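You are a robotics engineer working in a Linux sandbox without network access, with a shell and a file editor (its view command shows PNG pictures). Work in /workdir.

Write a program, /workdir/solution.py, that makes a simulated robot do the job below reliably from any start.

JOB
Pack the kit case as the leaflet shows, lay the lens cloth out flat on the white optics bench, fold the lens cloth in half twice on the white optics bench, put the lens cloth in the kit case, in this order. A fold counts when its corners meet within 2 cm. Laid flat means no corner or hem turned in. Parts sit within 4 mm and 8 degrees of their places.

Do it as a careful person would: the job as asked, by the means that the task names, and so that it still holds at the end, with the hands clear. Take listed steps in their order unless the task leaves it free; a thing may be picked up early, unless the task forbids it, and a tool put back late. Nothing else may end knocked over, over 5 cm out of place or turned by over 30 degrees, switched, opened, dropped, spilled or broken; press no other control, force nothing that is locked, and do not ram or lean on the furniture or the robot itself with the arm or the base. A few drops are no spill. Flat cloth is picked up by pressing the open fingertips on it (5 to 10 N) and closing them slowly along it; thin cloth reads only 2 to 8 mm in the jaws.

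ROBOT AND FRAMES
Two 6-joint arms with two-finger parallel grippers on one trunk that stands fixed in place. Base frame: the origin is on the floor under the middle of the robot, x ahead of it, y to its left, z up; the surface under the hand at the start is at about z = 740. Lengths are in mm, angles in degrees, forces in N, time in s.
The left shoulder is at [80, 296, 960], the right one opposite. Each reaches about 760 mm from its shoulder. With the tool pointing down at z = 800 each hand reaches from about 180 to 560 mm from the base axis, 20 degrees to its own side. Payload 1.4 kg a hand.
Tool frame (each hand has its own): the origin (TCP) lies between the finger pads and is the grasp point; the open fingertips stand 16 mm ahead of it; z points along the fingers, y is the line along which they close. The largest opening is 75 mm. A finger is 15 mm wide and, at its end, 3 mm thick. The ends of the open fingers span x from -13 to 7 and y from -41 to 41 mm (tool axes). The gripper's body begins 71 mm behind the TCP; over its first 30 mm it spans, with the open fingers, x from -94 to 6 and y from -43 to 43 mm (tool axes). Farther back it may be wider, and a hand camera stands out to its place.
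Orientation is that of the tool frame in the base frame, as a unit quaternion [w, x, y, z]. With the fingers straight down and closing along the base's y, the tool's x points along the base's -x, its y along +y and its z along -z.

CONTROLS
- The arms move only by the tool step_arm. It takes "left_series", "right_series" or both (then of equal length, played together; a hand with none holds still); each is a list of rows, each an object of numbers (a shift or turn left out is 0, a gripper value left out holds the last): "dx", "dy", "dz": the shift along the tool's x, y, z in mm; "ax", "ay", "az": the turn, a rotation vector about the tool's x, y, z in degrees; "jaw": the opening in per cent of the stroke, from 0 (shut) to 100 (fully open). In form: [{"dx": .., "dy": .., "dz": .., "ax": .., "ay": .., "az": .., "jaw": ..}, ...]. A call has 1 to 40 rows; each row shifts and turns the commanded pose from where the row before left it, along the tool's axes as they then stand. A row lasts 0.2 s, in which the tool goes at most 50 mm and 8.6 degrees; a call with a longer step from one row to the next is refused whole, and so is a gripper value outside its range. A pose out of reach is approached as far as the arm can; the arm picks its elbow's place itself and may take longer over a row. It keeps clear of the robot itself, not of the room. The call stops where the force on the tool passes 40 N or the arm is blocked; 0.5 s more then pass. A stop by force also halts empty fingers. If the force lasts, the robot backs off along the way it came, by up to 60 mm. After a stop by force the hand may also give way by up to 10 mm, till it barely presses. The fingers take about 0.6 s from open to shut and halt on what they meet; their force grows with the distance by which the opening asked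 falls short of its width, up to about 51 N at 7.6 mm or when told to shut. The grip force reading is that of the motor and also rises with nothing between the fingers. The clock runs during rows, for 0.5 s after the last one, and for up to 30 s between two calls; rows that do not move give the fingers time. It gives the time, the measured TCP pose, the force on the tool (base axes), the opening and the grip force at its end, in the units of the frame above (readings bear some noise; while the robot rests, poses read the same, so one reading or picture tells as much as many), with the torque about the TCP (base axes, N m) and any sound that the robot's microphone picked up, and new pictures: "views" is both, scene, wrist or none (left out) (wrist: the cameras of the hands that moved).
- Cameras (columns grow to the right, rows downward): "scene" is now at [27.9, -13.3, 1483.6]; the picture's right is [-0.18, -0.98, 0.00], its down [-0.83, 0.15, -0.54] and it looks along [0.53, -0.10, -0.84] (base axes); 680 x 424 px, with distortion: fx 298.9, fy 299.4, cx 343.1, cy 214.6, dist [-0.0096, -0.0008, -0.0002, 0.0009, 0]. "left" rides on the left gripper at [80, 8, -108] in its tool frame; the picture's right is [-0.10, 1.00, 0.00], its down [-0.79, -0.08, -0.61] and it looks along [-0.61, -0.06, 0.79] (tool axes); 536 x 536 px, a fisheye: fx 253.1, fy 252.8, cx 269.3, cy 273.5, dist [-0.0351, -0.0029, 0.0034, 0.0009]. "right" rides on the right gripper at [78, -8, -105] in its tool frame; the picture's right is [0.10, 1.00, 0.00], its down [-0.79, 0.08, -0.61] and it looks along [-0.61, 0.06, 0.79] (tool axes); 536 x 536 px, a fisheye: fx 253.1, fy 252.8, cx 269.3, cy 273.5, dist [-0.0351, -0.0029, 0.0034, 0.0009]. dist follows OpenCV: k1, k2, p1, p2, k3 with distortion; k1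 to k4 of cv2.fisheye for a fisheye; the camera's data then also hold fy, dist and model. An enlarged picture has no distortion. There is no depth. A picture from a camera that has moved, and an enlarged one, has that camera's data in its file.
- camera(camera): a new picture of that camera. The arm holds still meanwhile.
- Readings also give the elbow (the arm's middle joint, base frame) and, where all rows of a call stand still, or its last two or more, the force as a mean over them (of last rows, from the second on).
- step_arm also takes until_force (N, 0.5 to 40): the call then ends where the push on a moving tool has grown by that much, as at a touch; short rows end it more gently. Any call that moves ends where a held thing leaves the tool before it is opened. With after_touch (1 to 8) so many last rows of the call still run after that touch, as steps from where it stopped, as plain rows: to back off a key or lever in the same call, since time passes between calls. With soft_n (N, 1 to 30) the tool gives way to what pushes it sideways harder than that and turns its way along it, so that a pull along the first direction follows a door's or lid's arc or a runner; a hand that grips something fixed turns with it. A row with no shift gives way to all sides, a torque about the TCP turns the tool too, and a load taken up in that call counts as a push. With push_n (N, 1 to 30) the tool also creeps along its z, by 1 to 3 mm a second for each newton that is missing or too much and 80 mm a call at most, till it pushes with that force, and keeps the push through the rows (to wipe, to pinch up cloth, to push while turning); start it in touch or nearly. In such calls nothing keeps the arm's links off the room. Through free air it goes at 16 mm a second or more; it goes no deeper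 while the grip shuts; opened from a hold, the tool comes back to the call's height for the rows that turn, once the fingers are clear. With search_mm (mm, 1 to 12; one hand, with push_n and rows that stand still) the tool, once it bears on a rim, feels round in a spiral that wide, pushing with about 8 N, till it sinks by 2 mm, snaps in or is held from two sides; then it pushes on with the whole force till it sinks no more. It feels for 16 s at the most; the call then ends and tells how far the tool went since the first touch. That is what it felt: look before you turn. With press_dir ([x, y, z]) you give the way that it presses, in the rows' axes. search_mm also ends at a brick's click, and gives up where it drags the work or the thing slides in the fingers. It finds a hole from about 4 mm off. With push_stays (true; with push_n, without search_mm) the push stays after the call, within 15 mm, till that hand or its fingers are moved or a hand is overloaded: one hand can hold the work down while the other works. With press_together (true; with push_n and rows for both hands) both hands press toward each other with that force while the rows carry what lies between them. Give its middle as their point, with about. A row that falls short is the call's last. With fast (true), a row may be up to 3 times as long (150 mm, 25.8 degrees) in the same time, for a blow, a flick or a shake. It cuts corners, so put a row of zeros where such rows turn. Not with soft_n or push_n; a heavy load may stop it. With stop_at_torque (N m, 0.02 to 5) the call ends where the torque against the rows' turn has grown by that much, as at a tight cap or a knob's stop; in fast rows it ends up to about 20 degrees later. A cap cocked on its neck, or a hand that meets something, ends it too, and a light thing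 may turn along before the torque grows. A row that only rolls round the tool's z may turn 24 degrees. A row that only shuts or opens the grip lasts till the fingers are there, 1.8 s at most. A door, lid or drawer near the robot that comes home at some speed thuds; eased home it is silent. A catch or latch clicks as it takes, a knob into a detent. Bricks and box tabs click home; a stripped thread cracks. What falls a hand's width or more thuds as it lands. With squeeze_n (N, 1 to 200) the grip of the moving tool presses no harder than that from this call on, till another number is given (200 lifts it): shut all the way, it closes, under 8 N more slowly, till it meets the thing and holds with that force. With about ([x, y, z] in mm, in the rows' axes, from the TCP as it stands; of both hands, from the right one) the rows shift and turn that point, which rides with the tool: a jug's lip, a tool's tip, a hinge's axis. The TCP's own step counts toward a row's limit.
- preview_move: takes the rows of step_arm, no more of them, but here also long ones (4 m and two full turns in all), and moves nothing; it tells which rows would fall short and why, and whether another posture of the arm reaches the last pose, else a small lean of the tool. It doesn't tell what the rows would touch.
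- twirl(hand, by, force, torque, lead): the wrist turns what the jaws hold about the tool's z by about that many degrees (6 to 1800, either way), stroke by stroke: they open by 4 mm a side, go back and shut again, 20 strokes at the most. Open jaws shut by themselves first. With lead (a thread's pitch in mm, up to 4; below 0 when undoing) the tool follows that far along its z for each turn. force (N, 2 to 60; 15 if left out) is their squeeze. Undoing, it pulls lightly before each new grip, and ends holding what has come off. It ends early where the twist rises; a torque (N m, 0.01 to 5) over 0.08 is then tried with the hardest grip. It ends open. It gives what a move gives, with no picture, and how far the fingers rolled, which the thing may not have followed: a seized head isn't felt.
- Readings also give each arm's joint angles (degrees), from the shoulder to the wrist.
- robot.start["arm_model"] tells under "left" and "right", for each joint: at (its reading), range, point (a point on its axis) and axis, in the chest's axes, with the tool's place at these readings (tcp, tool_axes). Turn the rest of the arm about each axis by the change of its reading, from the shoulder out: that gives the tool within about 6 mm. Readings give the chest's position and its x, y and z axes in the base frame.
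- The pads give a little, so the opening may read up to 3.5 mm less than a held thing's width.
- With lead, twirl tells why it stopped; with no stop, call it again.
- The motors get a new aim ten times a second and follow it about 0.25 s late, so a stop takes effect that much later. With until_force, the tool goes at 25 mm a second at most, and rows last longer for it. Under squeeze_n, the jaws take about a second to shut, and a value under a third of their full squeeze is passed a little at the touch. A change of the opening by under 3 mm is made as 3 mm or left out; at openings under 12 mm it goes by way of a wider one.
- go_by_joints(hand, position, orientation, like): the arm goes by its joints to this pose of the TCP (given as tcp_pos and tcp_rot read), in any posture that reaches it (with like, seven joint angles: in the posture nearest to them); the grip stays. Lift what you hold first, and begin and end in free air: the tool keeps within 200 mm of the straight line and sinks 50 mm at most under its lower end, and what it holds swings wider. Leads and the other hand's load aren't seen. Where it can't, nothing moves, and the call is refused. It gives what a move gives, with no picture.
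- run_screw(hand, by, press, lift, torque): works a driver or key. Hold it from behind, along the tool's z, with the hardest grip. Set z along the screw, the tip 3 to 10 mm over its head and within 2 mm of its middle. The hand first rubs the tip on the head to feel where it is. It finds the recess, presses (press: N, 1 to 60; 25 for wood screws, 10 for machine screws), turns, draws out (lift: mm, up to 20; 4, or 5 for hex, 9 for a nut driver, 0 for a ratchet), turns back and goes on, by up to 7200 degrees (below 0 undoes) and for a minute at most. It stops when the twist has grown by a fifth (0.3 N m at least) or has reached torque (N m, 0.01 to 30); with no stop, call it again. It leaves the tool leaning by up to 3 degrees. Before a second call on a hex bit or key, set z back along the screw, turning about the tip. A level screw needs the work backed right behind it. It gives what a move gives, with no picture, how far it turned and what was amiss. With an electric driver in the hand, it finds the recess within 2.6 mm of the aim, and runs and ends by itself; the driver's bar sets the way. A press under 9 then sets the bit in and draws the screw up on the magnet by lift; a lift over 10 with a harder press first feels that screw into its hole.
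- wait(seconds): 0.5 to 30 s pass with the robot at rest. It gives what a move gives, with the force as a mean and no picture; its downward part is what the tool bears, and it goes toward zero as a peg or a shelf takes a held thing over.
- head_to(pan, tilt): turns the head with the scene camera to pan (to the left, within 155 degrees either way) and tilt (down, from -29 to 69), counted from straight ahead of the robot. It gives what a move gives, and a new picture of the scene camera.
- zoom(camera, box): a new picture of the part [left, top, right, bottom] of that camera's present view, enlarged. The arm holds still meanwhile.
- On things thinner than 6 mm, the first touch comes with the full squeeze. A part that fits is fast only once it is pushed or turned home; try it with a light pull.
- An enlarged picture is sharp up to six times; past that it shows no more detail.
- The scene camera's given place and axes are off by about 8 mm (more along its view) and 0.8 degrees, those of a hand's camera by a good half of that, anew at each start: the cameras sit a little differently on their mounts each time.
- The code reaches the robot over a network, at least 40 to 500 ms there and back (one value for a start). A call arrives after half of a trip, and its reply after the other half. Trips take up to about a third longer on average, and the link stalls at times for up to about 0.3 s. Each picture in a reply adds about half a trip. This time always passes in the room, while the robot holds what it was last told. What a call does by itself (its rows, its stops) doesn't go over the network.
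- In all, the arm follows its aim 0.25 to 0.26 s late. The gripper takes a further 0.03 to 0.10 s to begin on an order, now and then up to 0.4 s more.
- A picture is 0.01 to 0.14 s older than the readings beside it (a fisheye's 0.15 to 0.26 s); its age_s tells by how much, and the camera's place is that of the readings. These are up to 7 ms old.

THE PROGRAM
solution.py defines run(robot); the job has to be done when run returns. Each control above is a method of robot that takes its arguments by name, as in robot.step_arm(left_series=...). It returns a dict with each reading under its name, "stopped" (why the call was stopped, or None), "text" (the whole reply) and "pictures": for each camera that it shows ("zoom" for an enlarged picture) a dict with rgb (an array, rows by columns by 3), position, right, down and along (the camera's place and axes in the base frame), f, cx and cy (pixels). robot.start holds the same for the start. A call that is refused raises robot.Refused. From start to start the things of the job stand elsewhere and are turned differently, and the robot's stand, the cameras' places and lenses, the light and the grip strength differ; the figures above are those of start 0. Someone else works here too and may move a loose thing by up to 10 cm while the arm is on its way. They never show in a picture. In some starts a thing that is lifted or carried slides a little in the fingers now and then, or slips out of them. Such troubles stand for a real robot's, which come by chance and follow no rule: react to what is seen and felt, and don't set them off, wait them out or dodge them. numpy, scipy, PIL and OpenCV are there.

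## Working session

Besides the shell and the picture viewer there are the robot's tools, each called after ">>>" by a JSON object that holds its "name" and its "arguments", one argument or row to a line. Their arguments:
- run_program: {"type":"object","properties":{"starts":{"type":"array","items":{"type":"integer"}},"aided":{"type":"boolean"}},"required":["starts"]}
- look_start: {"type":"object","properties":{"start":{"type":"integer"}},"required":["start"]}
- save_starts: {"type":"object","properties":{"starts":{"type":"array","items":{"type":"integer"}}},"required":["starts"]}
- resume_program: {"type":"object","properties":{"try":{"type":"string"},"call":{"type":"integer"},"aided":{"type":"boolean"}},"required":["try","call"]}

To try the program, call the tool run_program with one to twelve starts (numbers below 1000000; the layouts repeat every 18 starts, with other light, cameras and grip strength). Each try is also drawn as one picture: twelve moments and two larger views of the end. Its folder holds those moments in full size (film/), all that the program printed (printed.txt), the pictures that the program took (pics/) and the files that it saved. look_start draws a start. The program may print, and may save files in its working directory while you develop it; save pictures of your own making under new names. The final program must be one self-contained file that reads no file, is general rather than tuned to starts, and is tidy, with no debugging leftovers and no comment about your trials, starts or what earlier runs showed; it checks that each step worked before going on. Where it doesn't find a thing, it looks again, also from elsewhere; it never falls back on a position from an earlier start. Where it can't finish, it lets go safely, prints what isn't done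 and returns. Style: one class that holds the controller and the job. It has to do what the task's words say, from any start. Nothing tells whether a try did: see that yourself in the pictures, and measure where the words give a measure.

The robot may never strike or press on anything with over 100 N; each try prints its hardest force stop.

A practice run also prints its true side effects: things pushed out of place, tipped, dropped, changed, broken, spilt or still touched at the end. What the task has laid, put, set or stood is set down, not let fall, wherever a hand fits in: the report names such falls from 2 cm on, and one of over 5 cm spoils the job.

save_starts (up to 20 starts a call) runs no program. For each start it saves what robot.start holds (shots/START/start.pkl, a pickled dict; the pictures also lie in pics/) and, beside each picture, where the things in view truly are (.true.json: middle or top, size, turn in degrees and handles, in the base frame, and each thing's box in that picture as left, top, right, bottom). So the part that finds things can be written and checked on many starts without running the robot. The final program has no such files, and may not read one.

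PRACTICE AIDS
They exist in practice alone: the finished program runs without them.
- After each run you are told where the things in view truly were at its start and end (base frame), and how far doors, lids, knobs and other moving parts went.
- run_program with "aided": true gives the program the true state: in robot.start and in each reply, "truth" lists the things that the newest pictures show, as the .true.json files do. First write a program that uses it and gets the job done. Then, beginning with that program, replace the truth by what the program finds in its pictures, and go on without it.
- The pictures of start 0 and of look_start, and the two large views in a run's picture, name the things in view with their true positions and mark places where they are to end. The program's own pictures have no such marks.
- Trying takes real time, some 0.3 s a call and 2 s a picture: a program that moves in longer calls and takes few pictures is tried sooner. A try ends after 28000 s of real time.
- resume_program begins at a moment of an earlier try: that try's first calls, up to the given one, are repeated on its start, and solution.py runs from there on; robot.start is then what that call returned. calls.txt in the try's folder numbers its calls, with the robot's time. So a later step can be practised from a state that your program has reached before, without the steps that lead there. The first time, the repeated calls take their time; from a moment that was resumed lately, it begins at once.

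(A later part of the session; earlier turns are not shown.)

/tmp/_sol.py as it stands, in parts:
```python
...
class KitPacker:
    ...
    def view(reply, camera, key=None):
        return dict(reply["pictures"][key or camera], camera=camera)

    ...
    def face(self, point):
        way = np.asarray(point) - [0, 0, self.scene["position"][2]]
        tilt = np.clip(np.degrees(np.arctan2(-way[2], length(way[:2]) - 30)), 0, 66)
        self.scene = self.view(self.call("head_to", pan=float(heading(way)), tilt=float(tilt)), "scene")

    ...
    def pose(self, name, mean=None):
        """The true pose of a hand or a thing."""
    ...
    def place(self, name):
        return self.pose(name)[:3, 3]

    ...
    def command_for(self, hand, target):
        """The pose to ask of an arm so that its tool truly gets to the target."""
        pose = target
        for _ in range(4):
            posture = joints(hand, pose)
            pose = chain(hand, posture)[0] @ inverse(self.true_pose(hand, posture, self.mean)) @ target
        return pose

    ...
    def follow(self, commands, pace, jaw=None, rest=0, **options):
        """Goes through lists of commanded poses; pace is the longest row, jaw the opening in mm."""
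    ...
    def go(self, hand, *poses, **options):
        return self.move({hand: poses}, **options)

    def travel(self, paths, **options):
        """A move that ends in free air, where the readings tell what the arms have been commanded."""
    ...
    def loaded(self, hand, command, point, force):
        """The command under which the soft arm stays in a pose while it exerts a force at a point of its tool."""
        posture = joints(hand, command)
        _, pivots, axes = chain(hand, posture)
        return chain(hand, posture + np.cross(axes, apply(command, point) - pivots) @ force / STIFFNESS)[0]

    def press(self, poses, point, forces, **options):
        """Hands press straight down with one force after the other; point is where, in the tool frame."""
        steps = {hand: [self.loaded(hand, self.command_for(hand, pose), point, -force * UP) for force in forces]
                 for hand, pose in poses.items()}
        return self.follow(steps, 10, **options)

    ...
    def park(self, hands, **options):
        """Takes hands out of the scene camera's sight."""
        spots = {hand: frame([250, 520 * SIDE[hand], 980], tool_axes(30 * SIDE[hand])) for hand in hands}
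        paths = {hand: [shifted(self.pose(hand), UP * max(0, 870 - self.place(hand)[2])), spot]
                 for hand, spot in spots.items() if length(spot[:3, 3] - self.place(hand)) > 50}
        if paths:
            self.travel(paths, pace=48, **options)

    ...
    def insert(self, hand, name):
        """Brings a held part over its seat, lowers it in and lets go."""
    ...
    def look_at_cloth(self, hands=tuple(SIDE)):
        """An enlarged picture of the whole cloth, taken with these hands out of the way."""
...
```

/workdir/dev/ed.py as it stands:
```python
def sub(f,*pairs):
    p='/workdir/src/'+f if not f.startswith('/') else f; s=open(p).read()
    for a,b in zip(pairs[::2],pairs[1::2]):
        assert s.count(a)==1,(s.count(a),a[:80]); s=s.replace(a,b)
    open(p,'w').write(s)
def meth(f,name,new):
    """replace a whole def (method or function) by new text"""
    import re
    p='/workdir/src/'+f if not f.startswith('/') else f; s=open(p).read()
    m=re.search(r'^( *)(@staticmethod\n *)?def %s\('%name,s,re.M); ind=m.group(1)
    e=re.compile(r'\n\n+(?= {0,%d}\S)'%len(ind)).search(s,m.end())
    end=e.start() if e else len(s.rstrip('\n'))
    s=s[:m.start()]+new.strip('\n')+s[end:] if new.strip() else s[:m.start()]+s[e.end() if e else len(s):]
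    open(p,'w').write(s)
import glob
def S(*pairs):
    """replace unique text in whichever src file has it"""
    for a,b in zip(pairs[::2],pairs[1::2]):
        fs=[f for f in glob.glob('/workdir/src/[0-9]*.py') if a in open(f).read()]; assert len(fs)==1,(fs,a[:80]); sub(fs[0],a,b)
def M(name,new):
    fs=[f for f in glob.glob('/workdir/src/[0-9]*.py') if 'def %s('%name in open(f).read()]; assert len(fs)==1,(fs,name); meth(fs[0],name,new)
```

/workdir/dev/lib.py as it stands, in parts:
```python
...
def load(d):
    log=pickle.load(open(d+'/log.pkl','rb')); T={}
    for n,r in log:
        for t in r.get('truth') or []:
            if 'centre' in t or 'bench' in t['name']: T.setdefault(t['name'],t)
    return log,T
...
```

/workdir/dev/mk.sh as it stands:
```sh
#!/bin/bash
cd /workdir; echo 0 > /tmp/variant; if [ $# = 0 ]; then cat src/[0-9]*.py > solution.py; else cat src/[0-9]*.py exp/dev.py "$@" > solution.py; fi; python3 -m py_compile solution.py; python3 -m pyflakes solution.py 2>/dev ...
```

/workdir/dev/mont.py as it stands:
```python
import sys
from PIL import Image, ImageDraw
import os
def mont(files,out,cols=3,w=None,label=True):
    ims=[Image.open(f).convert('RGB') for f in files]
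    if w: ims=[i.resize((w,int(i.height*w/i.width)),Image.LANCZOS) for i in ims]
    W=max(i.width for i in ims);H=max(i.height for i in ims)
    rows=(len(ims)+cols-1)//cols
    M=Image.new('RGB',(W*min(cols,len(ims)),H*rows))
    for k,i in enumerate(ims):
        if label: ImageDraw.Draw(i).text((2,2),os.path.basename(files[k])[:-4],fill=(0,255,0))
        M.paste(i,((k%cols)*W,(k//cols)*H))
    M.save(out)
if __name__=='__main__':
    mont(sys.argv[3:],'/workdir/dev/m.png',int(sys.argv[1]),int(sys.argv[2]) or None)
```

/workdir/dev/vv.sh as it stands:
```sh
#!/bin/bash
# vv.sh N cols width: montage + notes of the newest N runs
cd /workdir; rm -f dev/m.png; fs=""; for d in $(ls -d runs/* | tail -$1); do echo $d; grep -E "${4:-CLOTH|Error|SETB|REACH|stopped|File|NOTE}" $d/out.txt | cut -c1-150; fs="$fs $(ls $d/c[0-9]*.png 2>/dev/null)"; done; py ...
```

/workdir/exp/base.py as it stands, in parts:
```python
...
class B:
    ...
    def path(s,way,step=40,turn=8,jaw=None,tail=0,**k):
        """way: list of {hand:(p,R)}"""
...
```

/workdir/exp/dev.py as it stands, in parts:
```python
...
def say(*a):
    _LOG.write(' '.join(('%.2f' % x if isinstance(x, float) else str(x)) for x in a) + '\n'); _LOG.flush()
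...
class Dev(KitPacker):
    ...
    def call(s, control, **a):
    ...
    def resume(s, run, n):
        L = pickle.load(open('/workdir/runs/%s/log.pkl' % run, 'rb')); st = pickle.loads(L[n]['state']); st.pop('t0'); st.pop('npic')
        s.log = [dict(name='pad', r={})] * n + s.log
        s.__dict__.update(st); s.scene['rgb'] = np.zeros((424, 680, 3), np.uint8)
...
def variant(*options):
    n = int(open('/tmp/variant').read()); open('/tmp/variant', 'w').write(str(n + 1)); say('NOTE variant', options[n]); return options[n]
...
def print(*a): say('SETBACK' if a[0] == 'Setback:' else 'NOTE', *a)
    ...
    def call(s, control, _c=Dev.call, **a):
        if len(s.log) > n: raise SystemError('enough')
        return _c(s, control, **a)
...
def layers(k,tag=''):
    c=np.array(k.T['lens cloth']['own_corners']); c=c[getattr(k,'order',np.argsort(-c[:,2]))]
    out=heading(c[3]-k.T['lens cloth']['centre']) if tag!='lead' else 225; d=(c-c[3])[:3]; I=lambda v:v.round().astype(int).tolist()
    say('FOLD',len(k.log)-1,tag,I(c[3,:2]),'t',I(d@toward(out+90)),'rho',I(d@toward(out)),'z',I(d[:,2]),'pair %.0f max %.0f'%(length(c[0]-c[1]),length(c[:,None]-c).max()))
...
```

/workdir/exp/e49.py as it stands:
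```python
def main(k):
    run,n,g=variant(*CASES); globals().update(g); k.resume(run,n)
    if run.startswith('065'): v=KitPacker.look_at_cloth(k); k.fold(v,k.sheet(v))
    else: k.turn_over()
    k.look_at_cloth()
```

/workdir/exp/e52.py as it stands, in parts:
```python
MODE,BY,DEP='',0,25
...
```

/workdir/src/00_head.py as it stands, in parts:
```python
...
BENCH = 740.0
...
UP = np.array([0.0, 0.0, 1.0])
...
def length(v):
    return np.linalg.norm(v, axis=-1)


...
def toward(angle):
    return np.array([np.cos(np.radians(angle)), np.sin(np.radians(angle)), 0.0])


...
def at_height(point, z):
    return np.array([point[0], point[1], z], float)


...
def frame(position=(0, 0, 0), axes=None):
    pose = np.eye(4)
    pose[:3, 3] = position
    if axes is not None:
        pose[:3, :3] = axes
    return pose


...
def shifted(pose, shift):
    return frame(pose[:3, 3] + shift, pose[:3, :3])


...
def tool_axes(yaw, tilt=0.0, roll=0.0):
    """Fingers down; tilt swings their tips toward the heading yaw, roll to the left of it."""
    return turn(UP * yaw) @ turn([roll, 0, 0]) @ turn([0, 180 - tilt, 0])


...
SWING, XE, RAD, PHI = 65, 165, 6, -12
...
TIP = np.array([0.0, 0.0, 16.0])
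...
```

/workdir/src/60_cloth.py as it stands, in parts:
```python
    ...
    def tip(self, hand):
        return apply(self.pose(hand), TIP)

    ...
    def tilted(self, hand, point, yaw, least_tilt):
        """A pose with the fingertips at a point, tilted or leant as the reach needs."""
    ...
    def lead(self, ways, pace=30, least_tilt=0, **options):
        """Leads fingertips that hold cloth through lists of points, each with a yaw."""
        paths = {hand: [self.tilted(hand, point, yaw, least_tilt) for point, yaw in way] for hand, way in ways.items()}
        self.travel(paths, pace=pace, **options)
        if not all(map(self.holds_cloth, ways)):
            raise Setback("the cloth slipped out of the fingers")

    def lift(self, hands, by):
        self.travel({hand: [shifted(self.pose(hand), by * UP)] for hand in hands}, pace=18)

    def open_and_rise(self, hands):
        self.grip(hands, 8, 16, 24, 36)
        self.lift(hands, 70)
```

View /workdir/dev/m.png

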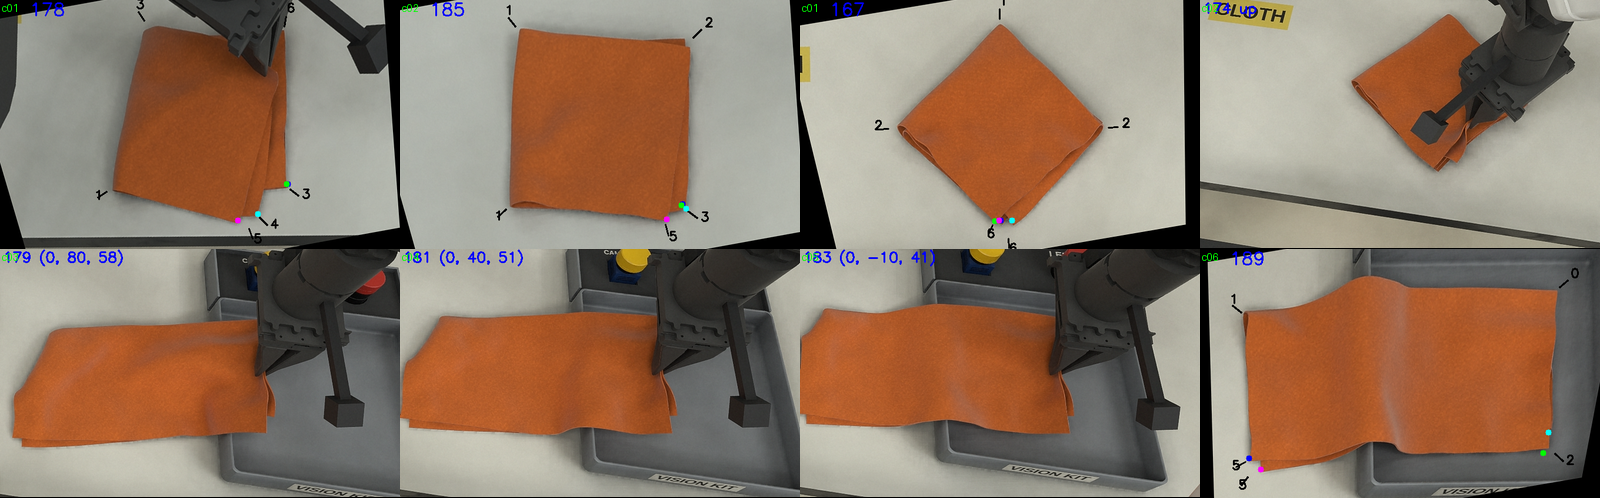

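```bash
cd /workdir; grep -E "^16[0-4] " runs/128_start2/out.txt | cut -c1-140; python3 - <<'E'
import pickle
L=pickle.load(open('runs/128_start2/log.pkl','rb'))
for n in (160,161,162): print(n,[l for l in L[n]['r']['text'].split('\n') if 'reach' in l or 'short' in l or 'clear' in l])
E
```

```text
160 t403/5 l [308.9 108.  785.7] yaw -45 tilt 21 F [-1  1  1] op 0.0    
160 t403/5 r [403.4  13.7 785.2] yaw 45 tilt 21 F [0 0 0] op 0.0    
161 t405/8 l [308.3 106.1 761.3] yaw -45 tilt 21 F [-2  1  5] op 0.0    
161 t405/8 r [403.3  13.2 762.1] yaw 45 tilt 21 F [-2 -2  2] op 0.0    
162 t411/30 l [411.7  72.4 758.5] yaw -48 tilt 11 F [-12   9  13] op 0.0    
162 t411/30 r [398.8 -64.5 761. ] yaw 36 tilt 23 F [10 -4  2] op 0.0    
163 t413/37 l [410.4  72.  760.4] yaw -49 tilt 11 F [-2  2  2] op 0.0    
163 t413/37 r [401.5 -66.1 762.2] yaw 35 tilt 24 F [ 1 -3  2] op 0.0    
164 t415/41 l [406.9  74.  823.9] yaw -48 tilt 10 F [ 0  0 -1] op 0.0    
164 t415/41 r [399.  -67.2 827.4] yaw 35 tilt 23 F [ 0  1 -1] op 0.0    
160 []
161 []
162 []
```

```bash
cd /workdir
python3 - <<'E'
import sys; sys.path.insert(0,'dev')
from ed import *
M('slide','''
    def slide(self, sheet, goal, by):
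        """The left hand presses its open fingers on the folded cloth and turns it while it moves its middle to the goal."""
        middle = np.mean([corner.tip for corner in sheet], 0)
        way = [self.tilted("left", at_height(middle + share * (goal - middle), BENCH + 4), (share - 0.5) * by - 25, 0)
               for share in np.linspace(0, 1, 24)]
        self.travel({"left": [shifted(way[0], lift * UP) for lift in (100, 25)]}, jaw=72)
        self.go("left", way[0], pace=10, relative=True)
        self.press({"left": way[0]}, TIP, [7])
        self.follow({"left": [self.loaded("left", self.command_for("left", pose), TIP, -7 * UP) for pose in way]}, 12, rest=1)
        self.press({"left": self.pose("left")}, TIP, [4, 0])
        self.lift(["left"], 70)
        self.crease += by
''')
E
sed -i 's/1.06\*BY/BY/' exp/e52.py
cat > exp/c.py <<'E'
CASES=[('126_start2',157,dict(BY=-135,MODE='O')),('065_start12',161,dict(PHI=-26))]
E
dev/mk.sh exp/e52.py exp/c.py
```

```text
(no output)
```

>>> {"name": "resume_program", "arguments": {
  "try": "126_start2",
  "call": 157,
  "aided": true
}}

```text
start 2: the program ran to its end; ended at 461 s after 34 calls; force stops 0; side effects: none; picture: runs/129_start2/film.png
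truly, at the start (base frame, mm): vision camera middle [576.0, -184.0, 765.0], turned -124.0 degrees; camera lens middle [466.0, -75.0, 765.0], turned 121.0 degrees; dust cap middle [387.0, -229.0, 748.0], turned 40.0 degrees; lens cap middle [566.0, -73.0, 748.0], turned -89.0 degrees; lens cloth middle [431.0, 240.0, 763.0], its own corners [[408.0, 292.0, 741.0], [462.0, 242.0, 741.0], [488.0, 109.0, 741.0], [409.0, 245.0, 786.0]], 20% lying open; white optics bench top [555.0, -80.0, 740.0], turned -90.0 degrees; kit case top [410.0, -405.0, 744.0], turned -90.0 degrees; kit case middle [448.0, -405.0, 757.0], turned -90.0 degrees
truly, at the end (base frame, mm): vision camera middle [556.0, -351.0, 769.0], turned -180.0 degrees; camera lens middle [556.0, -458.0, 769.0], turned 76.0 degrees; dust cap middle [556.0, -351.0, 798.0], turned 26.0 degrees; lens cap middle [556.0, -458.0, 796.0], turned -134.0 degrees; lens cloth middle [399.0, -402.0, 749.0], its own corners [[461.0, -324.0, 748.0], [456.0, -325.0, 756.0], [447.0, -316.0, 745.0], [462.0, -326.0, 749.0]], 27% lying open; white optics bench top [555.0, -80.0, 740.0], turned -90.0 degrees; kit case top [410.0, -405.0, 744.0], turned -90.0 degrees; kit case middle [448.0, -405.0, 757.0], turned -90.0 degrees; small carriage middle [395.0, 860.0, 767.0], turned -98.0 degrees
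```

>>> {"name": "resume_program", "arguments": {
  "try": "065_start12",
  "call": 161,
  "aided": true
}}

```text
start 12: the program ran to its end; ended at 395 s after 26 calls; force stops 0; side effects: none; picture: runs/130_start12/film.png
truly, at the start (base frame, mm): vision camera middle [489.0, -26.0, 765.0], turned -128.0 degrees; camera lens middle [555.0, -95.0, 765.0], turned 78.0 degrees; dust cap middle [390.0, -163.0, 748.0], turned 20.0 degrees; lens cap middle [545.0, -181.0, 748.0], turned -34.0 degrees; lens cloth middle [534.0, 214.0, 762.0], its own corners [[513.0, 278.0, 741.0], [562.0, 211.0, 741.0], [588.0, 81.0, 741.0], [501.0, 222.0, 774.0]], 21% lying open; white optics bench top [605.0, -30.0, 740.0], turned -90.0 degrees; kit case top [460.0, -355.0, 744.0], turned -90.0 degrees; kit case middle [498.0, -355.0, 757.0], turned -90.0 degrees
truly, at the end (base frame, mm): vision camera middle [606.0, -301.0, 769.0], turned 180.0 degrees; camera lens middle [608.0, -409.0, 769.0], turned 51.0 degrees; dust cap middle [606.0, -301.0, 799.0], turned 7.0 degrees; lens cap middle [608.0, -409.0, 797.0], turned -62.0 degrees; lens cloth middle [416.0, 52.0, 745.0], its own corners [[348.0, -6.0, 741.0], [346.0, -9.0, 743.0], [364.0, -38.0, 747.0], [339.0, -13.0, 743.0]], 28% lying open; white optics bench top [605.0, -30.0, 740.0], turned -90.0 degrees; kit case top [460.0, -355.0, 744.0], turned -90.0 degrees; kit case middle [498.0, -355.0, 757.0], turned -90.0 degrees
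```

```bash
cd /workdir; dev/vv.sh 2 4 400 "NOTE (sight|fold|pinch)|FOLD|Error|SETB|Setb|REACH|File"
```

```text
runs/129_start2
FOLD 168  [383, 118] t [-7, 11, -4] rho [-7, -1, 1] z [4, -3, 1] pair 20 max 20
NOTE pinch 173 r [450 -47 746] yaw 20 tilt 3 op 2.9
FOLD 173 pinched [388, 112] t [-6, 12, -4] rho [-7, -1, 0] z [4, -3, 1] pair 20 max 20
FOLD 175 up [388, 112] t [-6, 12, -4] rho [-6, -1, 0] z [4, -3, 1] pair 19 max 19
FOLD 176 (0, 240, 22) [433, 11] t [-6, 12, -3] rho [-6, -1, -1] z [4, -3, 1] pair 20 max 20
FOLD 177 (0, 185, 40) [436, -51] t [-6, 12, -4] rho [-5, -1, 1] z [4, -3, 1] pair 20 max 20
FOLD 178 (0, 150, 75) [433, -112] t [-6, 12, -4] rho [-4, 0, 0] z [4, -3, 1] pair 19 max 19
FOLD 179 (0, 80, 85) [444, -183] t [-5, 12, -3] rho [-4, -1, 1] z [4, -3, 1] pair 19 max 19
FOLD 181 (0, 40, 80) [445, -209] t [-5, 13, -3] rho [-4, -1, 0] z [4, -3, 0] pair 20 max 20
FOLD 183 (-10, 0, 65) [448, -295] t [2, 16, -3] rho [-8, -1, -4] z [8, 5, 2] pair 16 max 20
FOLD 185 (-35, -35, 45) [459, -299] t [2, 15, -1] rho [-4, -7, 0] z [8, 14, 2] pair 15 max 22
FOLD 186 (-62, -62, 18) [461, -324] t [3, 15, -2] rho [-5, -3, -1] z [8, -3, 2] pair 16 max 18
FOLD 191  [461, -324] t [3, 16, -2] rho [-4, -2, -1] z [8, -3, 1] pair 17 max 18
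runs/130_start12
NOTE fold 163 z [3. 1. 1. 1.]
NOTE pinch 170 l [479 224 742] yaw -111 tilt 0 op 2.3 r [509 -37 744] yaw 69 tilt 16 op 2.0
FOLD1 174 inner-outer L [-2. -5.  1.] R [-3. -2.  1.] hem-edge 39
FOLD 178 lead [349, -6] t [-45, -11, 1] rho [5, 13, 3] z [0, 4, 2] pair 35 max 46
NOTE sight [-4.  0.] -10 f4 [-13.   5.] 9 f3
FOLD 181 lead [349, -6] t [0, 35, 2] rho [10, 10, 4] z [2, 3, 2] pair 35 max 37
FOLD 182 lead [348, -6] t [-1, 33, 1] rho [11, 12, 4] z [2, 5, 2] pair 35 max 36
FOLD 187  [348, -6] t [-1, 35, 1] rho [11, 9, 3] z [2, 6, 2] pair 36 max 36
```

View /workdir/dev/m.png

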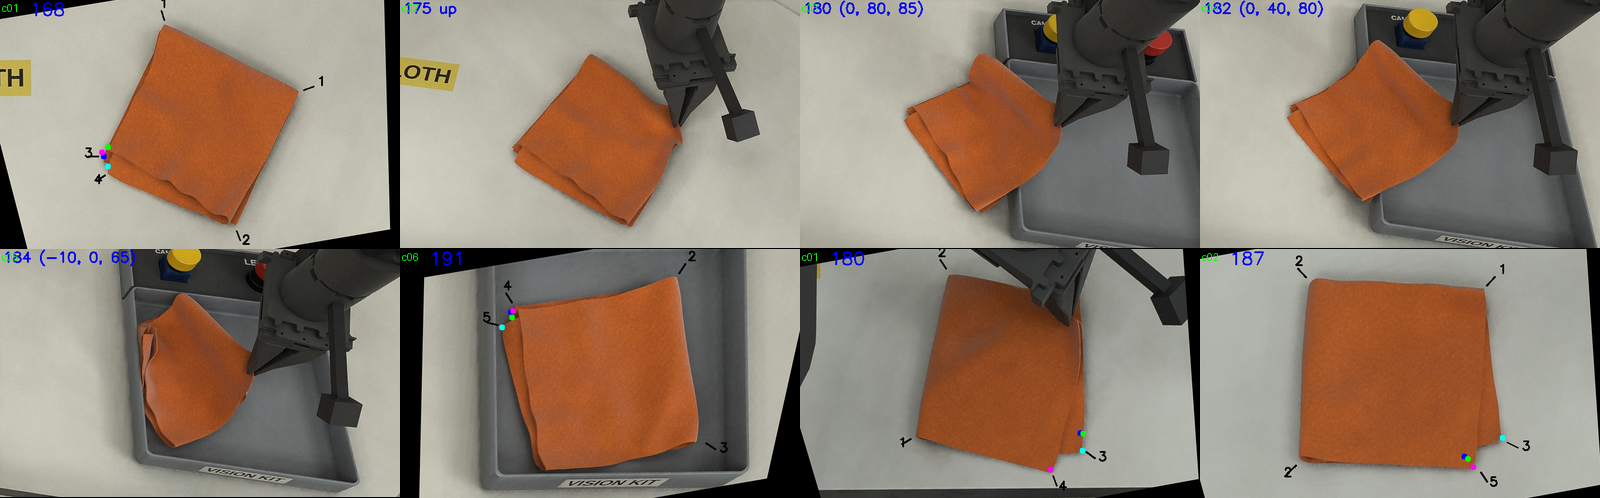

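```bash
cd /workdir
cat > exp/e51.py <<'E'
H,OUT,YL=45,0,0
def main(k):
    run,n,g=variant(*CASES); globals().update(g); k.resume(run,n)
    start, end = k.tip("left"), k.tip("right")
    pivot, half = at_height((start + end) / 2 + [10, -10, 0], BENCH), length(start - end) / 2
    say('FOLD half',half)
    def swing(*way):
        k.lead({"left": [(pivot + (half+out) * toward(angle) + z * UP, angle - 185+YL) for angle, out, z in way]}, pace=14, rest=1)
    k.open_and_rise(["right"]); k.park(["right"]); k.face(pivot-[60,0,0])
    k.travel({'right':[frame(pivot+[-130,-230,130],tool_axes(75,25))]})
    for w in ((101,117,133),(149,),(165,),(181,),(197,),(213,)):
        swing(*[(a,OUT,H) for a in w]); v=k.view(k.call('zoom',camera='right',box=[130,40,390,300]),'right','zoom'); k.wf(v,str(w[-1]))
        c=np.array(k.T['lens cloth']['own_corners'])[k.order]
        say('FOLD',w[-1],c[3,:2].round(),'outer',c[0]-c[3],'inner-outer',c[1]-c[0],'pair %.0f'%(length(c[0]-c[1])))
E
cat > exp/c.py <<'E'
CASES=[('130_start12',174,{}),('130_start12',174,dict(H=28))]
E
dev/mk.sh exp/e51.py exp/c.py
```

```text
(no output)
```

>>> {"name": "resume_program", "arguments": {
  "try": "130_start12",
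  "call": 174,
  "aided": true
}}

```text
start 12: the program ran to its end; ended at 391 s after 17 calls; force stops 0; side effects: lens cloth is still touched; picture: runs/131_start12/film.png
truly, at the start (base frame, mm): vision camera middle [489.0, -26.0, 765.0], turned -128.0 degrees; camera lens middle [555.0, -95.0, 765.0], turned 78.0 degrees; dust cap middle [390.0, -163.0, 748.0], turned 20.0 degrees; lens cap middle [545.0, -181.0, 748.0], turned -34.0 degrees; lens cloth middle [534.0, 214.0, 762.0], its own corners [[513.0, 278.0, 741.0], [562.0, 211.0, 741.0], [588.0, 81.0, 741.0], [501.0, 222.0, 774.0]], 21% lying open; white optics bench top [605.0, -30.0, 740.0], turned -90.0 degrees; kit case top [460.0, -355.0, 744.0], turned -90.0 degrees; kit case middle [498.0, -355.0, 757.0], turned -90.0 degrees
truly, at the end (base frame, mm): lens cloth middle [392.0, 88.0, 751.0], its own corners [[348.0, -5.0, 741.0], [346.0, -7.0, 742.0], [279.0, 91.0, 744.0], [281.0, 133.0, 740.0]], 34% lying open; white optics bench top [605.0, -30.0, 740.0], turned -90.0 degrees; kit case top [460.0, -355.0, 744.0], turned -90.0 degrees; kit case middle [498.0, -355.0, 757.0], turned -90.0 degrees; leaflet middle [795.0, -65.0, 873.0], turned -90.0 degrees
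```

>>> {"name": "resume_program", "arguments": {
  "try": "130_start12",
  "call": 174,
  "aided": true
}}

```text
start 12: the program ran to its end; ended at 391 s after 17 calls; force stops 0; side effects: lens cloth is still touched; picture: runs/132_start12/film.png
truly, at the start (base frame, mm): vision camera middle [489.0, -26.0, 765.0], turned -128.0 degrees; camera lens middle [555.0, -95.0, 765.0], turned 78.0 degrees; dust cap middle [390.0, -163.0, 748.0], turned 20.0 degrees; lens cap middle [545.0, -181.0, 748.0], turned -34.0 degrees; lens cloth middle [534.0, 214.0, 762.0], its own corners [[513.0, 278.0, 741.0], [562.0, 211.0, 741.0], [588.0, 81.0, 741.0], [501.0, 222.0, 774.0]], 21% lying open; white optics bench top [605.0, -30.0, 740.0], turned -90.0 degrees; kit case top [460.0, -355.0, 744.0], turned -90.0 degrees; kit case middle [498.0, -355.0, 757.0], turned -90.0 degrees
truly, at the end (base frame, mm): vision camera middle [606.0, -301.0, 769.0], turned 180.0 degrees; camera lens middle [608.0, -409.0, 769.0], turned 51.0 degrees; dust cap middle [606.0, -301.0, 799.0], turned 7.0 degrees; lens cap middle [608.0, -409.0, 797.0], turned -62.0 degrees; lens cloth middle [392.0, 93.0, 749.0], its own corners [[348.0, -5.0, 741.0], [345.0, -8.0, 743.0], [279.0, 122.0, 743.0], [284.0, 149.0, 740.0]], 34% lying open; white optics bench top [605.0, -30.0, 740.0], turned -90.0 degrees; kit case top [460.0, -355.0, 744.0], turned -90.0 degrees; kit case middle [498.0, -355.0, 757.0], turned -90.0 degrees; leaflet middle [795.0, -65.0, 873.0], turned -90.0 degrees
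```

```bash
cd /workdir; dev/vv.sh 2 3 500 "NOTE (sight|fold|pinch)|FOLD|Error|SETB|Setb|REACH|File"
```

```text
runs/131_start12
FOLD half 134.52
FOLD 180 lead [348, -5] t [-204, -203, 0] rho [-213, -209, 3] z [0, 1, 1] pair 5 max 297
FOLD 133 [348.  -5.] outer [  6. 295.   0.] inner-outer [-2. -4.  1.] pair 5
FOLD 182 lead [348, -5] t [-204, -204, 0] rho [-214, -208, 3] z [0, 2, 1] pair 6 max 297
FOLD 149 [348.  -5.] outer [  7. 295.   0.] inner-outer [-4. -4.  2.] pair 6
FOLD 184 lead [348, -5] t [-201, -204, 0] rho [-205, -163, 3] z [16, 5, 1] pair 43 max 289
FOLD 165 [348.  -5.] outer [  3. 287.  16.] inner-outer [-32. -27. -11.] pair 43
FOLD 186 lead [348, -5] t [-195, -188, 0] rho [-153, -109, 3] z [0, 4, 1] pair 45 max 250
FOLD 181 [348.  -5.] outer [-30. 246.   0.] inner-outer [-26. -36.   4.] pair 45
FOLD 188 lead [348, -5] t [-177, -157, 0] rho [-97, -59, 3] z [0, 3, 1] pair 43 max 204
FOLD 197 [348.  -5.] outer [-57. 194.   0.] inner-outer [-12. -41.   3.] pair 43
FOLD 190 lead [348, -5] t [-145, -117, 0] rho [-50, -19, 3] z [-1, 3, 1] pair 42 max 154
FOLD 213 [348.  -5.] outer [-67. 138.  -1.] inner-outer [ -2. -42.   4.] pair 42
runs/132_start12
FOLD half 134.52
FOLD 180 lead [348, -5] t [-205, -204, 0] rho [-212, -208, 4] z [0, 1, 1] pair 5 max 298
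FOLD 133 [348.  -5.] outer [  5. 295.   0.] inner-outer [-2. -4.  1.] pair 5
FOLD 182 lead [348, -5] t [-204, -204, 0] rho [-213, -207, 4] z [0, 1, 1] pair 6 max 298
FOLD 149 [348.  -5.] outer [  6. 295.   0.] inner-outer [-4. -4.  1.] pair 6
FOLD 184 lead [348, -5] t [-199, -206, 0] rho [-210, -190, 4] z [11, 10, 1] pair 21 max 292
FOLD 165 [348.  -5.] outer [  8. 289.  11.] inner-outer [-19.  -9.  -1.] pair 21
FOLD 186 lead [348, -5] t [-197, -197, 0] rho [-167, -136, 4] z [1, 1, 1] pair 31 max 261
FOLD 181 [348.  -5.] outer [-21. 257.   1.] inner-outer [-22. -22.   0.] pair 31
FOLD 188 lead [348, -5] t [-182, -173, 0] rho [-109, -82, 4] z [0, 3, 1] pair 29 max 215
FOLD 197 [348.  -5.] outer [-52. 206.   0.] inner-outer [-12. -26.   3.] pair 29
FOLD 190 lead [348, -5] t [-154, -139, 0] rho [-64, -41, 4] z [-1, 2, 2] pair 28 max 168
FOLD 213 [348.  -5.] outer [-64. 154.  -1.] inner-outer [ -5. -27.   3.] pair 28
```

View /workdir/dev/m.png

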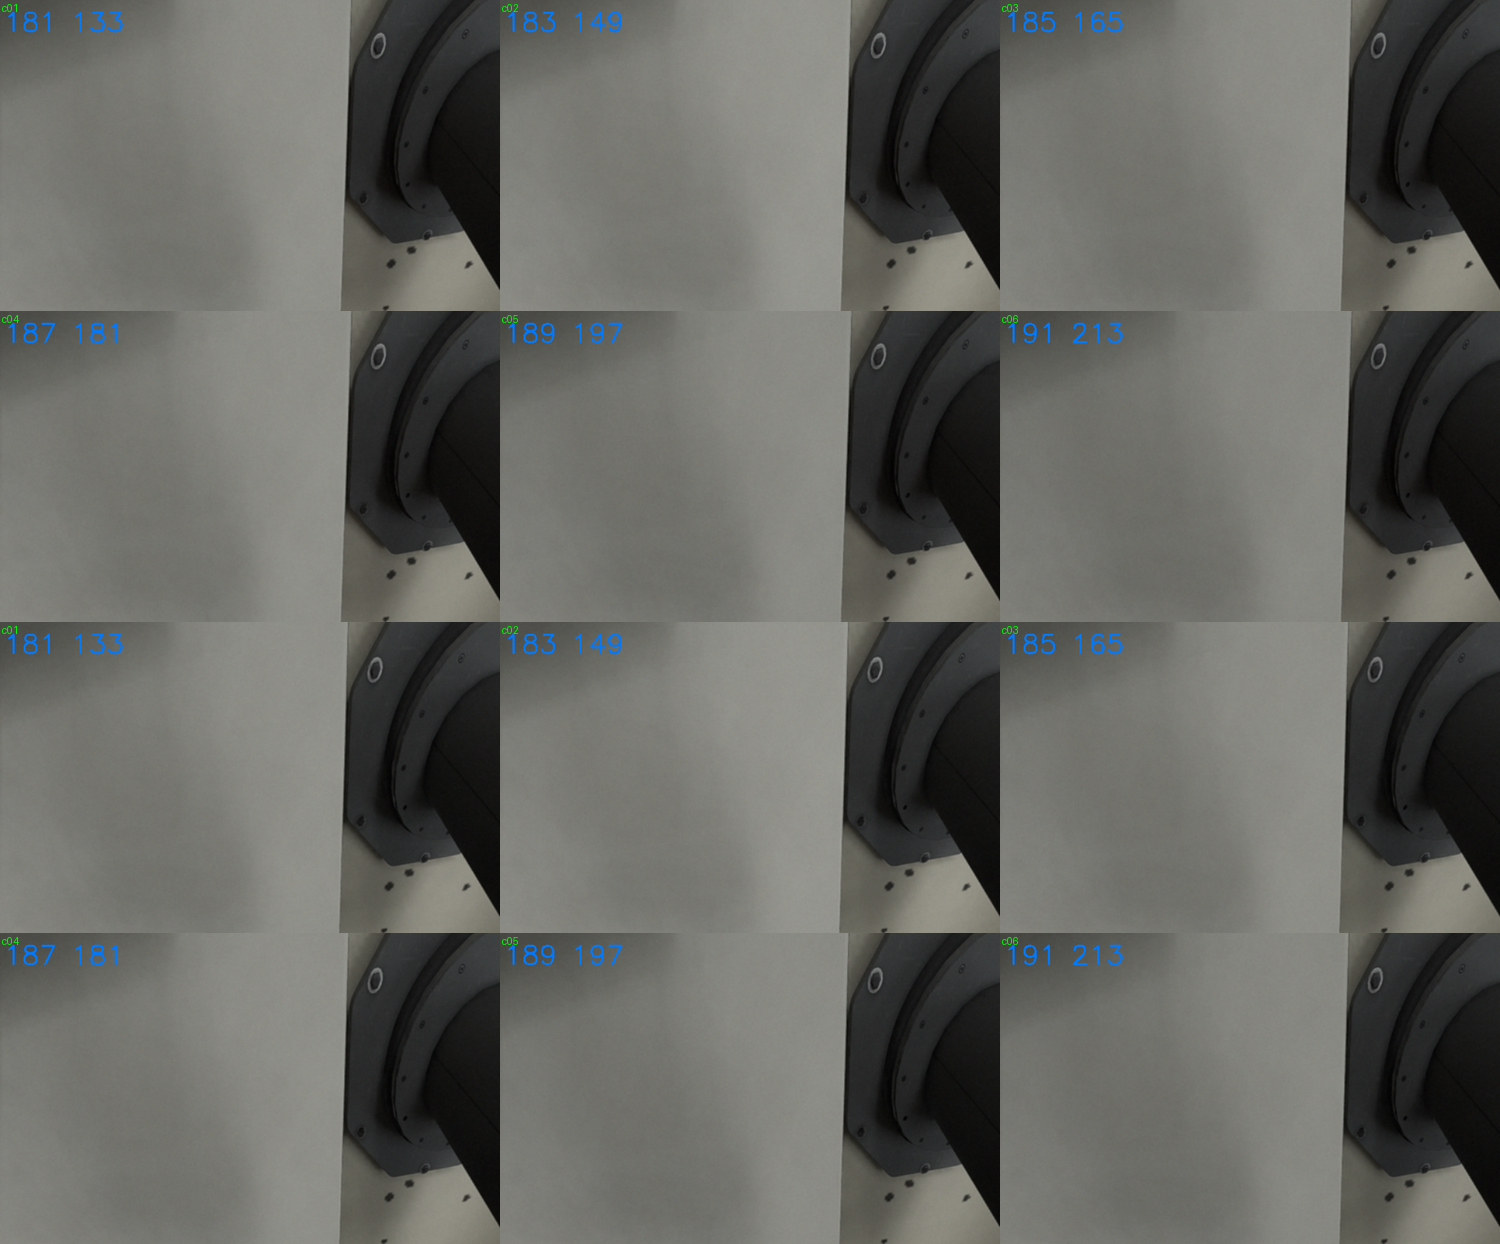

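```bash
cd /workdir; python3 - <<'E'
import sys; sys.path.insert(0,'dev')
from ed import *
S('swing(*[(angle, 0, 45) for angle in range(101, 214, 16)], (228, RAD / 2 - 4, 55), (243, RAD - 8, SWING))',
'''swing(*[(angle, OUT, LOW) for angle in range(101, 198, 16)])
        swing((213, 2, 40), (228, RAD / 2 - 4, 55), (243, RAD - 8, SWING))''','SWING, XE, RAD, PHI = 65, 165, 6, -12','SWING, XE, RAD, PHI, LOW, OUT = 65, 165, 6, -12, 16, 5')
E
cat > exp/c.py <<'E'
CASES=[('130_start12',174,{}),('126_start2',144,{}),('125_start0',245,{})]
E
dev/mk.sh exp/e49.py exp/c.py
```

```text
(no output)
```

>>> {"name": "resume_program", "arguments": {
  "try": "130_start12",
  "call": 174,
  "aided": true
}}

```text
start 12: the program ran to its end; ended at 395 s after 14 calls; force stops 0; side effects: none; picture: runs/133_start12/film.png
truly, at the start (base frame, mm): vision camera middle [489.0, -26.0, 765.0], turned -128.0 degrees; camera lens middle [555.0, -95.0, 765.0], turned 78.0 degrees; dust cap middle [390.0, -163.0, 748.0], turned 20.0 degrees; lens cap middle [545.0, -181.0, 748.0], turned -34.0 degrees; lens cloth middle [534.0, 214.0, 762.0], its own corners [[513.0, 278.0, 741.0], [562.0, 211.0, 741.0], [588.0, 81.0, 741.0], [501.0, 222.0, 774.0]], 21% lying open; white optics bench top [605.0, -30.0, 740.0], turned -90.0 degrees; kit case top [460.0, -355.0, 744.0], turned -90.0 degrees; kit case middle [498.0, -355.0, 757.0], turned -90.0 degrees
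truly, at the end (base frame, mm): vision camera middle [606.0, -301.0, 769.0], turned 180.0 degrees; camera lens middle [608.0, -409.0, 769.0], turned 51.0 degrees; dust cap middle [606.0, -301.0, 799.0], turned 7.0 degrees; lens cap middle [608.0, -409.0, 797.0], turned -62.0 degrees; lens cloth middle [418.0, 53.0, 744.0], its own corners [[349.0, -6.0, 741.0], [349.0, -11.0, 743.0], [363.0, -35.0, 744.0], [349.0, -22.0, 744.0]], 27% lying open; white optics bench top [605.0, -30.0, 740.0], turned -90.0 degrees; kit case top [460.0, -355.0, 744.0], turned -90.0 degrees; kit case middle [498.0, -355.0, 757.0], turned -90.0 degrees
```

>>> {"name": "resume_program", "arguments": {
  "try": "126_start2",
  "call": 144,
  "aided": true
}}

```text
start 2: the program ran to its end; ended at 398 s after 14 calls; force stops 0; side effects: none; picture: runs/134_start2/film.png
truly, at the start (base frame, mm): vision camera middle [576.0, -184.0, 765.0], turned -124.0 degrees; camera lens middle [466.0, -75.0, 765.0], turned 121.0 degrees; dust cap middle [387.0, -229.0, 748.0], turned 40.0 degrees; lens cap middle [566.0, -73.0, 748.0], turned -89.0 degrees; lens cloth middle [431.0, 240.0, 763.0], its own corners [[408.0, 292.0, 741.0], [462.0, 242.0, 741.0], [488.0, 109.0, 741.0], [409.0, 245.0, 786.0]], 20% lying open; white optics bench top [555.0, -80.0, 740.0], turned -90.0 degrees; kit case top [410.0, -405.0, 744.0], turned -90.0 degrees; kit case middle [448.0, -405.0, 757.0], turned -90.0 degrees
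truly, at the end (base frame, mm): vision camera middle [556.0, -351.0, 769.0], turned -180.0 degrees; camera lens middle [556.0, -458.0, 769.0], turned 76.0 degrees; dust cap middle [556.0, -351.0, 798.0], turned 26.0 degrees; lens cap middle [556.0, -458.0, 796.0], turned -134.0 degrees; lens cloth middle [356.0, -17.0, 748.0], its own corners [[361.0, -129.0, 745.0], [270.0, 17.0, 741.0], [292.0, -15.0, 769.0], [358.0, -128.0, 749.0]], 27% lying open; white optics bench top [555.0, -80.0, 740.0], turned -90.0 degrees; kit case top [410.0, -405.0, 744.0], turned -90.0 degrees; kit case middle [448.0, -405.0, 757.0], turned -90.0 degrees; small carriage middle [395.0, 860.0, 767.0], turned -98.0 degrees
```

>>> {"name": "resume_program", "arguments": {
  "try": "125_start0",
  "call": 245,
  "aided": true
}}

```text
start 0: the program ran to its end; ended at 595 s after 14 calls; force stops 0; side effects: none; picture: runs/135_start0/film.png
truly, at the start (base frame, mm): vision camera middle [560.0, 79.0, 765.0], turned -160.0 degrees; camera lens middle [351.0, 141.0, 765.0], turned 131.0 degrees; dust cap middle [464.0, 131.0, 748.0], turned 33.0 degrees; lens cap middle [443.0, -41.0, 748.0], turned -111.0 degrees; lens cloth middle [498.0, 399.0, 759.0], its own corners [[455.0, 454.0, 741.0], [518.0, 403.0, 741.0], [588.0, 308.0, 741.0], [580.0, 405.0, 742.0]], 20% lying open; white optics bench top [555.0, 120.0, 740.0], turned -90.0 degrees; kit case top [410.0, -205.0, 744.0], turned -90.0 degrees; kit case middle [448.0, -205.0, 757.0], turned -90.0 degrees; leaflet middle [717.0, 151.0, 873.0], turned -95.0 degrees
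truly, at the end (base frame, mm): vision camera middle [556.0, -152.0, 769.0], turned 179.0 degrees; camera lens middle [558.0, -259.0, 769.0], turned 71.0 degrees; dust cap middle [556.0, -152.0, 798.0], turned 3.0 degrees; lens cap middle [558.0, -259.0, 796.0], turned -171.0 degrees; lens cloth middle [348.0, 36.0, 754.0], its own corners [[274.0, -25.0, 743.0], [309.0, -42.0, 741.0], [305.0, -37.0, 742.0], [294.0, -15.0, 744.0]], 20% lying open; white optics bench top [555.0, 120.0, 740.0], turned -90.0 degrees; kit case top [410.0, -205.0, 744.0], turned -90.0 degrees
```

```bash
cd /workdir; dev/vv.sh 3 4 400 "NOTE (sight|fold|pinch)|FOLD|Error|SETB|Setb|REACH|File"
```

```text
runs/133_start12
FOLD1 174 inner-outer L [-2. -5.  1.] R [-3. -2.  1.] hem-edge 39
FOLD 178 lead [348, -5] t [-187, -184, 1] rho [-111, -92, 4] z [0, 1, 2] pair 19 max 220
FOLD 179 lead [349, -6] t [-38, -20, 3] rho [7, 13, 3] z [0, 3, 2] pair 19 max 41
NOTE sight [-1. -3.] -19 f4 MISS
FOLD 182 lead [350, -7] t [11, 31, 3] rho [9, 10, 3] z [2, 1, 2] pair 21 max 33
FOLD 183 lead [349, -6] t [11, 30, 4] rho [11, 11, 4] z [3, 3, 2] pair 20 max 32
FOLD 188  [349, -6] t [12, 31, 4] rho [10, 8, 3] z [3, 3, 2] pair 19 max 32
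runs/134_start2
FOLD1 144 inner-outer L [-1. -4. 12.] R [-2.  4.  6.] hem-edge 23
FOLD 148 lead [360, -127] t [-242, -257, -3] rho [-66, -51, 3] z [-75, -64, 3] pair 25 max 270
FOLD 149 lead [362, -128] t [-205, -180, -3] rho [-35, -30, 3] z [-1, 9, 4] pair 28 max 208
NOTE sight MISS MISS
FOLD 152 lead [361, -129] t [-169, -142, -3] rho [-39, -39, 1] z [7, 18, 4] pair 29 max 174
FOLD 153 lead [361, -129] t [-165, -124, -3] rho [-39, -30, 1] z [23, 25, 4] pair 42 max 171
FOLD 158  [361, -129] t [-84, -64, -3] rho [-150, -117, -1] z [-4, 24, 4] pair 48 max 172
runs/135_start0
FOLD1 245 inner-outer L [ 3. -8.  2.] R [-2.  7.  1.] hem-edge 30
FOLD 249 lead [309, -41] t [-124, -127, -6] rho [-8, -8, -1] z [-26, -3, 1] pair 23 max 128
FOLD 250 lead [309, -42] t [-120, -100, -7] rho [-8, -21, -1] z [17, 28, 1] pair 26 max 121
NOTE sight MISS MISS
FOLD 253 lead [309, -42] t [-33, -28, -7] rho [9, -9, -1] z [4, 6, 1] pair 19 max 35
FOLD 254 lead [309, -42] t [-37, -31, -6] rho [12, -8, -1] z [3, 3, 1] pair 21 max 39
FOLD 259  [309, -42] t [-39, -25, -6] rho [0, -17, -3] z [2, 3, 1] pair 22 max 39
```

View /workdir/dev/m.png

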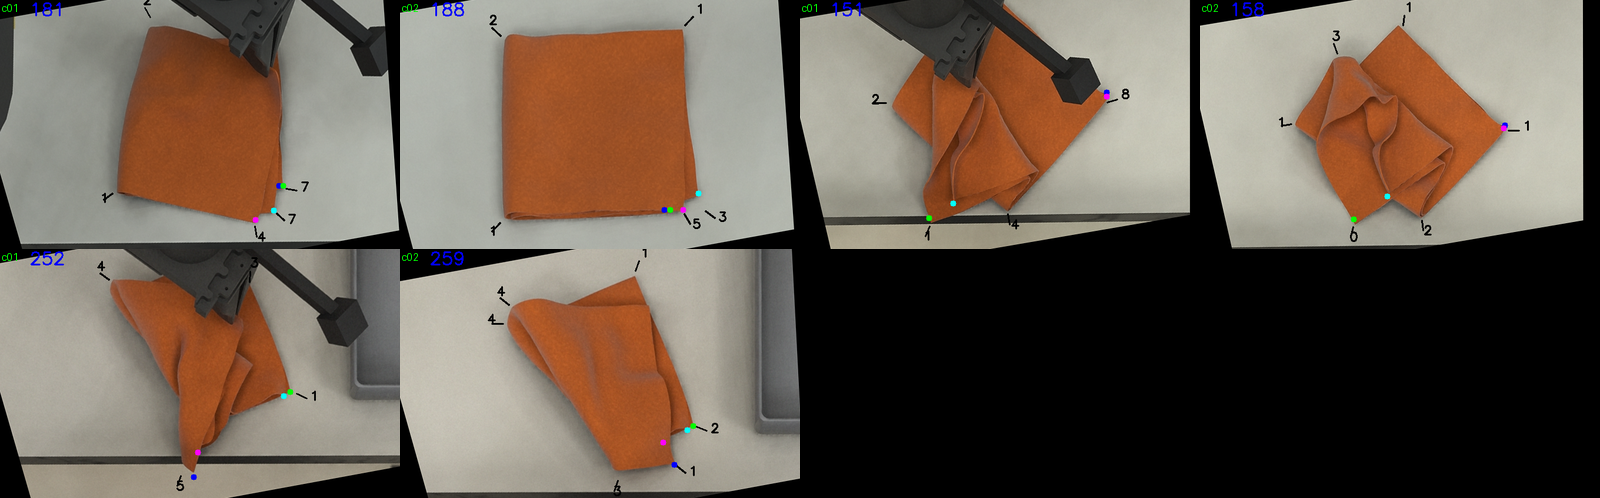

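```bash
cd /workdir
cat > exp/e53.py <<'E'
HF,HP,LEFT,YAW=45,40,4,80
def main(k):
    run,n,g=variant(*CASES); globals().update(g); k.resume(run,n)
    start, end = k.tip("left"), k.tip("right")
    pivot, half = at_height((start + end) / 2 + [10, -7, 0], BENCH), length(start - end) / 2
    def swing(*way):
        k.lead({"left": [(pivot + (half+out) * toward(angle) + z * UP, angle - 185) for angle, out, z in way]}, pace=14, rest=1)
    def C(): return (np.array(k.T['lens cloth']['own_corners'])+(k.place('case')-k.T['kit case']['centre'])*[1,1,0])[k.order]
    T=toward(-45)
    k.open_and_rise(["right"]); k.park(["right"]); k.face(pivot-[60,60,0]); k.turning=1
    swing((101,0,45),(117,0,45),(133,0,45),(149,2,HF),(165,2,HF),(181,2,HF),(197,2,HF),(213,2,40),(228,-1,55),(243,-2,65))
    c=C(); a=243+((c[3]-c[1])@T+4)/3.7
    swing((a,-2,65)); a+=(65-HP)/8; swing((a,3,HP)); k.cl('before',pivot-[70,80,0],110); c=C()
    p=at_height(c[1]+[14,11,0],BENCH+3); way=[k.tilted('right',p+z*UP,YAW,36) for z in (60,22,3)]
    k.travel({'right':[shifted(way[0],[0,-80,60])]+way[:2]},jaw=0); k.go('right',way[2],pace=8,relative=True); k.press({'right':way[2]},TIP,[5]); layers(k,'lead')
    say('NOTE pin',k.tip('right')-p,k.reply['right_contact_force'],k.reply['left_contact_force']); k.w('right','pinned',100)
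    a+=((c[1]-c[0])@T-LEFT)/3.5; swing((a,3,HP)); k.w('right','pulled',100)
    swing((a+1,5,22))
    k.travel({'right':[way[1],shifted(way[0],[0,-80,60])]},pace=14); layers(k,'lead'); k.turning=0
    k.open_and_rise(['left']); k.look_at_cloth()
E
cat > exp/c.py <<'E'
CASES=[('130_start12',174,{}),('126_start2',144,dict(HF=25))]
E
dev/mk.sh exp/e53.py exp/c.py
```

```text
(no output)
```

>>> {"name": "resume_program", "arguments": {
  "try": "130_start12",
  "call": 174,
  "aided": true
}}

```text
start 12: the program ran to its end; ended at 390 s after 9 calls; force stops 0; side effects: lens cloth is still touched; picture: runs/136_start12/film.png
truly, at the start (base frame, mm): vision camera middle [489.0, -26.0, 765.0], turned -128.0 degrees; camera lens middle [555.0, -95.0, 765.0], turned 78.0 degrees; dust cap middle [390.0, -163.0, 748.0], turned 20.0 degrees; lens cap middle [545.0, -181.0, 748.0], turned -34.0 degrees; lens cloth middle [534.0, 214.0, 762.0], its own corners [[513.0, 278.0, 741.0], [562.0, 211.0, 741.0], [588.0, 81.0, 741.0], [501.0, 222.0, 774.0]], 21% lying open; white optics bench top [605.0, -30.0, 740.0], turned -90.0 degrees; kit case top [460.0, -355.0, 744.0], turned -90.0 degrees; kit case middle [498.0, -355.0, 757.0], turned -90.0 degrees
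truly, at the end (base frame, mm): vision camera middle [606.0, -301.0, 769.0], turned 180.0 degrees; camera lens middle [608.0, -409.0, 769.0], turned 51.0 degrees; dust cap middle [606.0, -301.0, 799.0], turned 7.0 degrees; lens cap middle [608.0, -409.0, 797.0], turned -62.0 degrees; lens cloth middle [414.0, 74.0, 746.0], its own corners [[349.0, -5.0, 741.0], [348.0, -9.0, 743.0], [377.0, -2.0, 751.0], [347.0, 19.0, 745.0]], 27% lying open; white optics bench top [605.0, -30.0, 740.0], turned -90.0 degrees; kit case top [460.0, -355.0, 744.0], turned -90.0 degrees; kit case middle [498.0, -355.0, 757.0], turned -90.0 degrees; leaflet middle [795.0, -65.0, 873.0], turned -90.0 degrees
```

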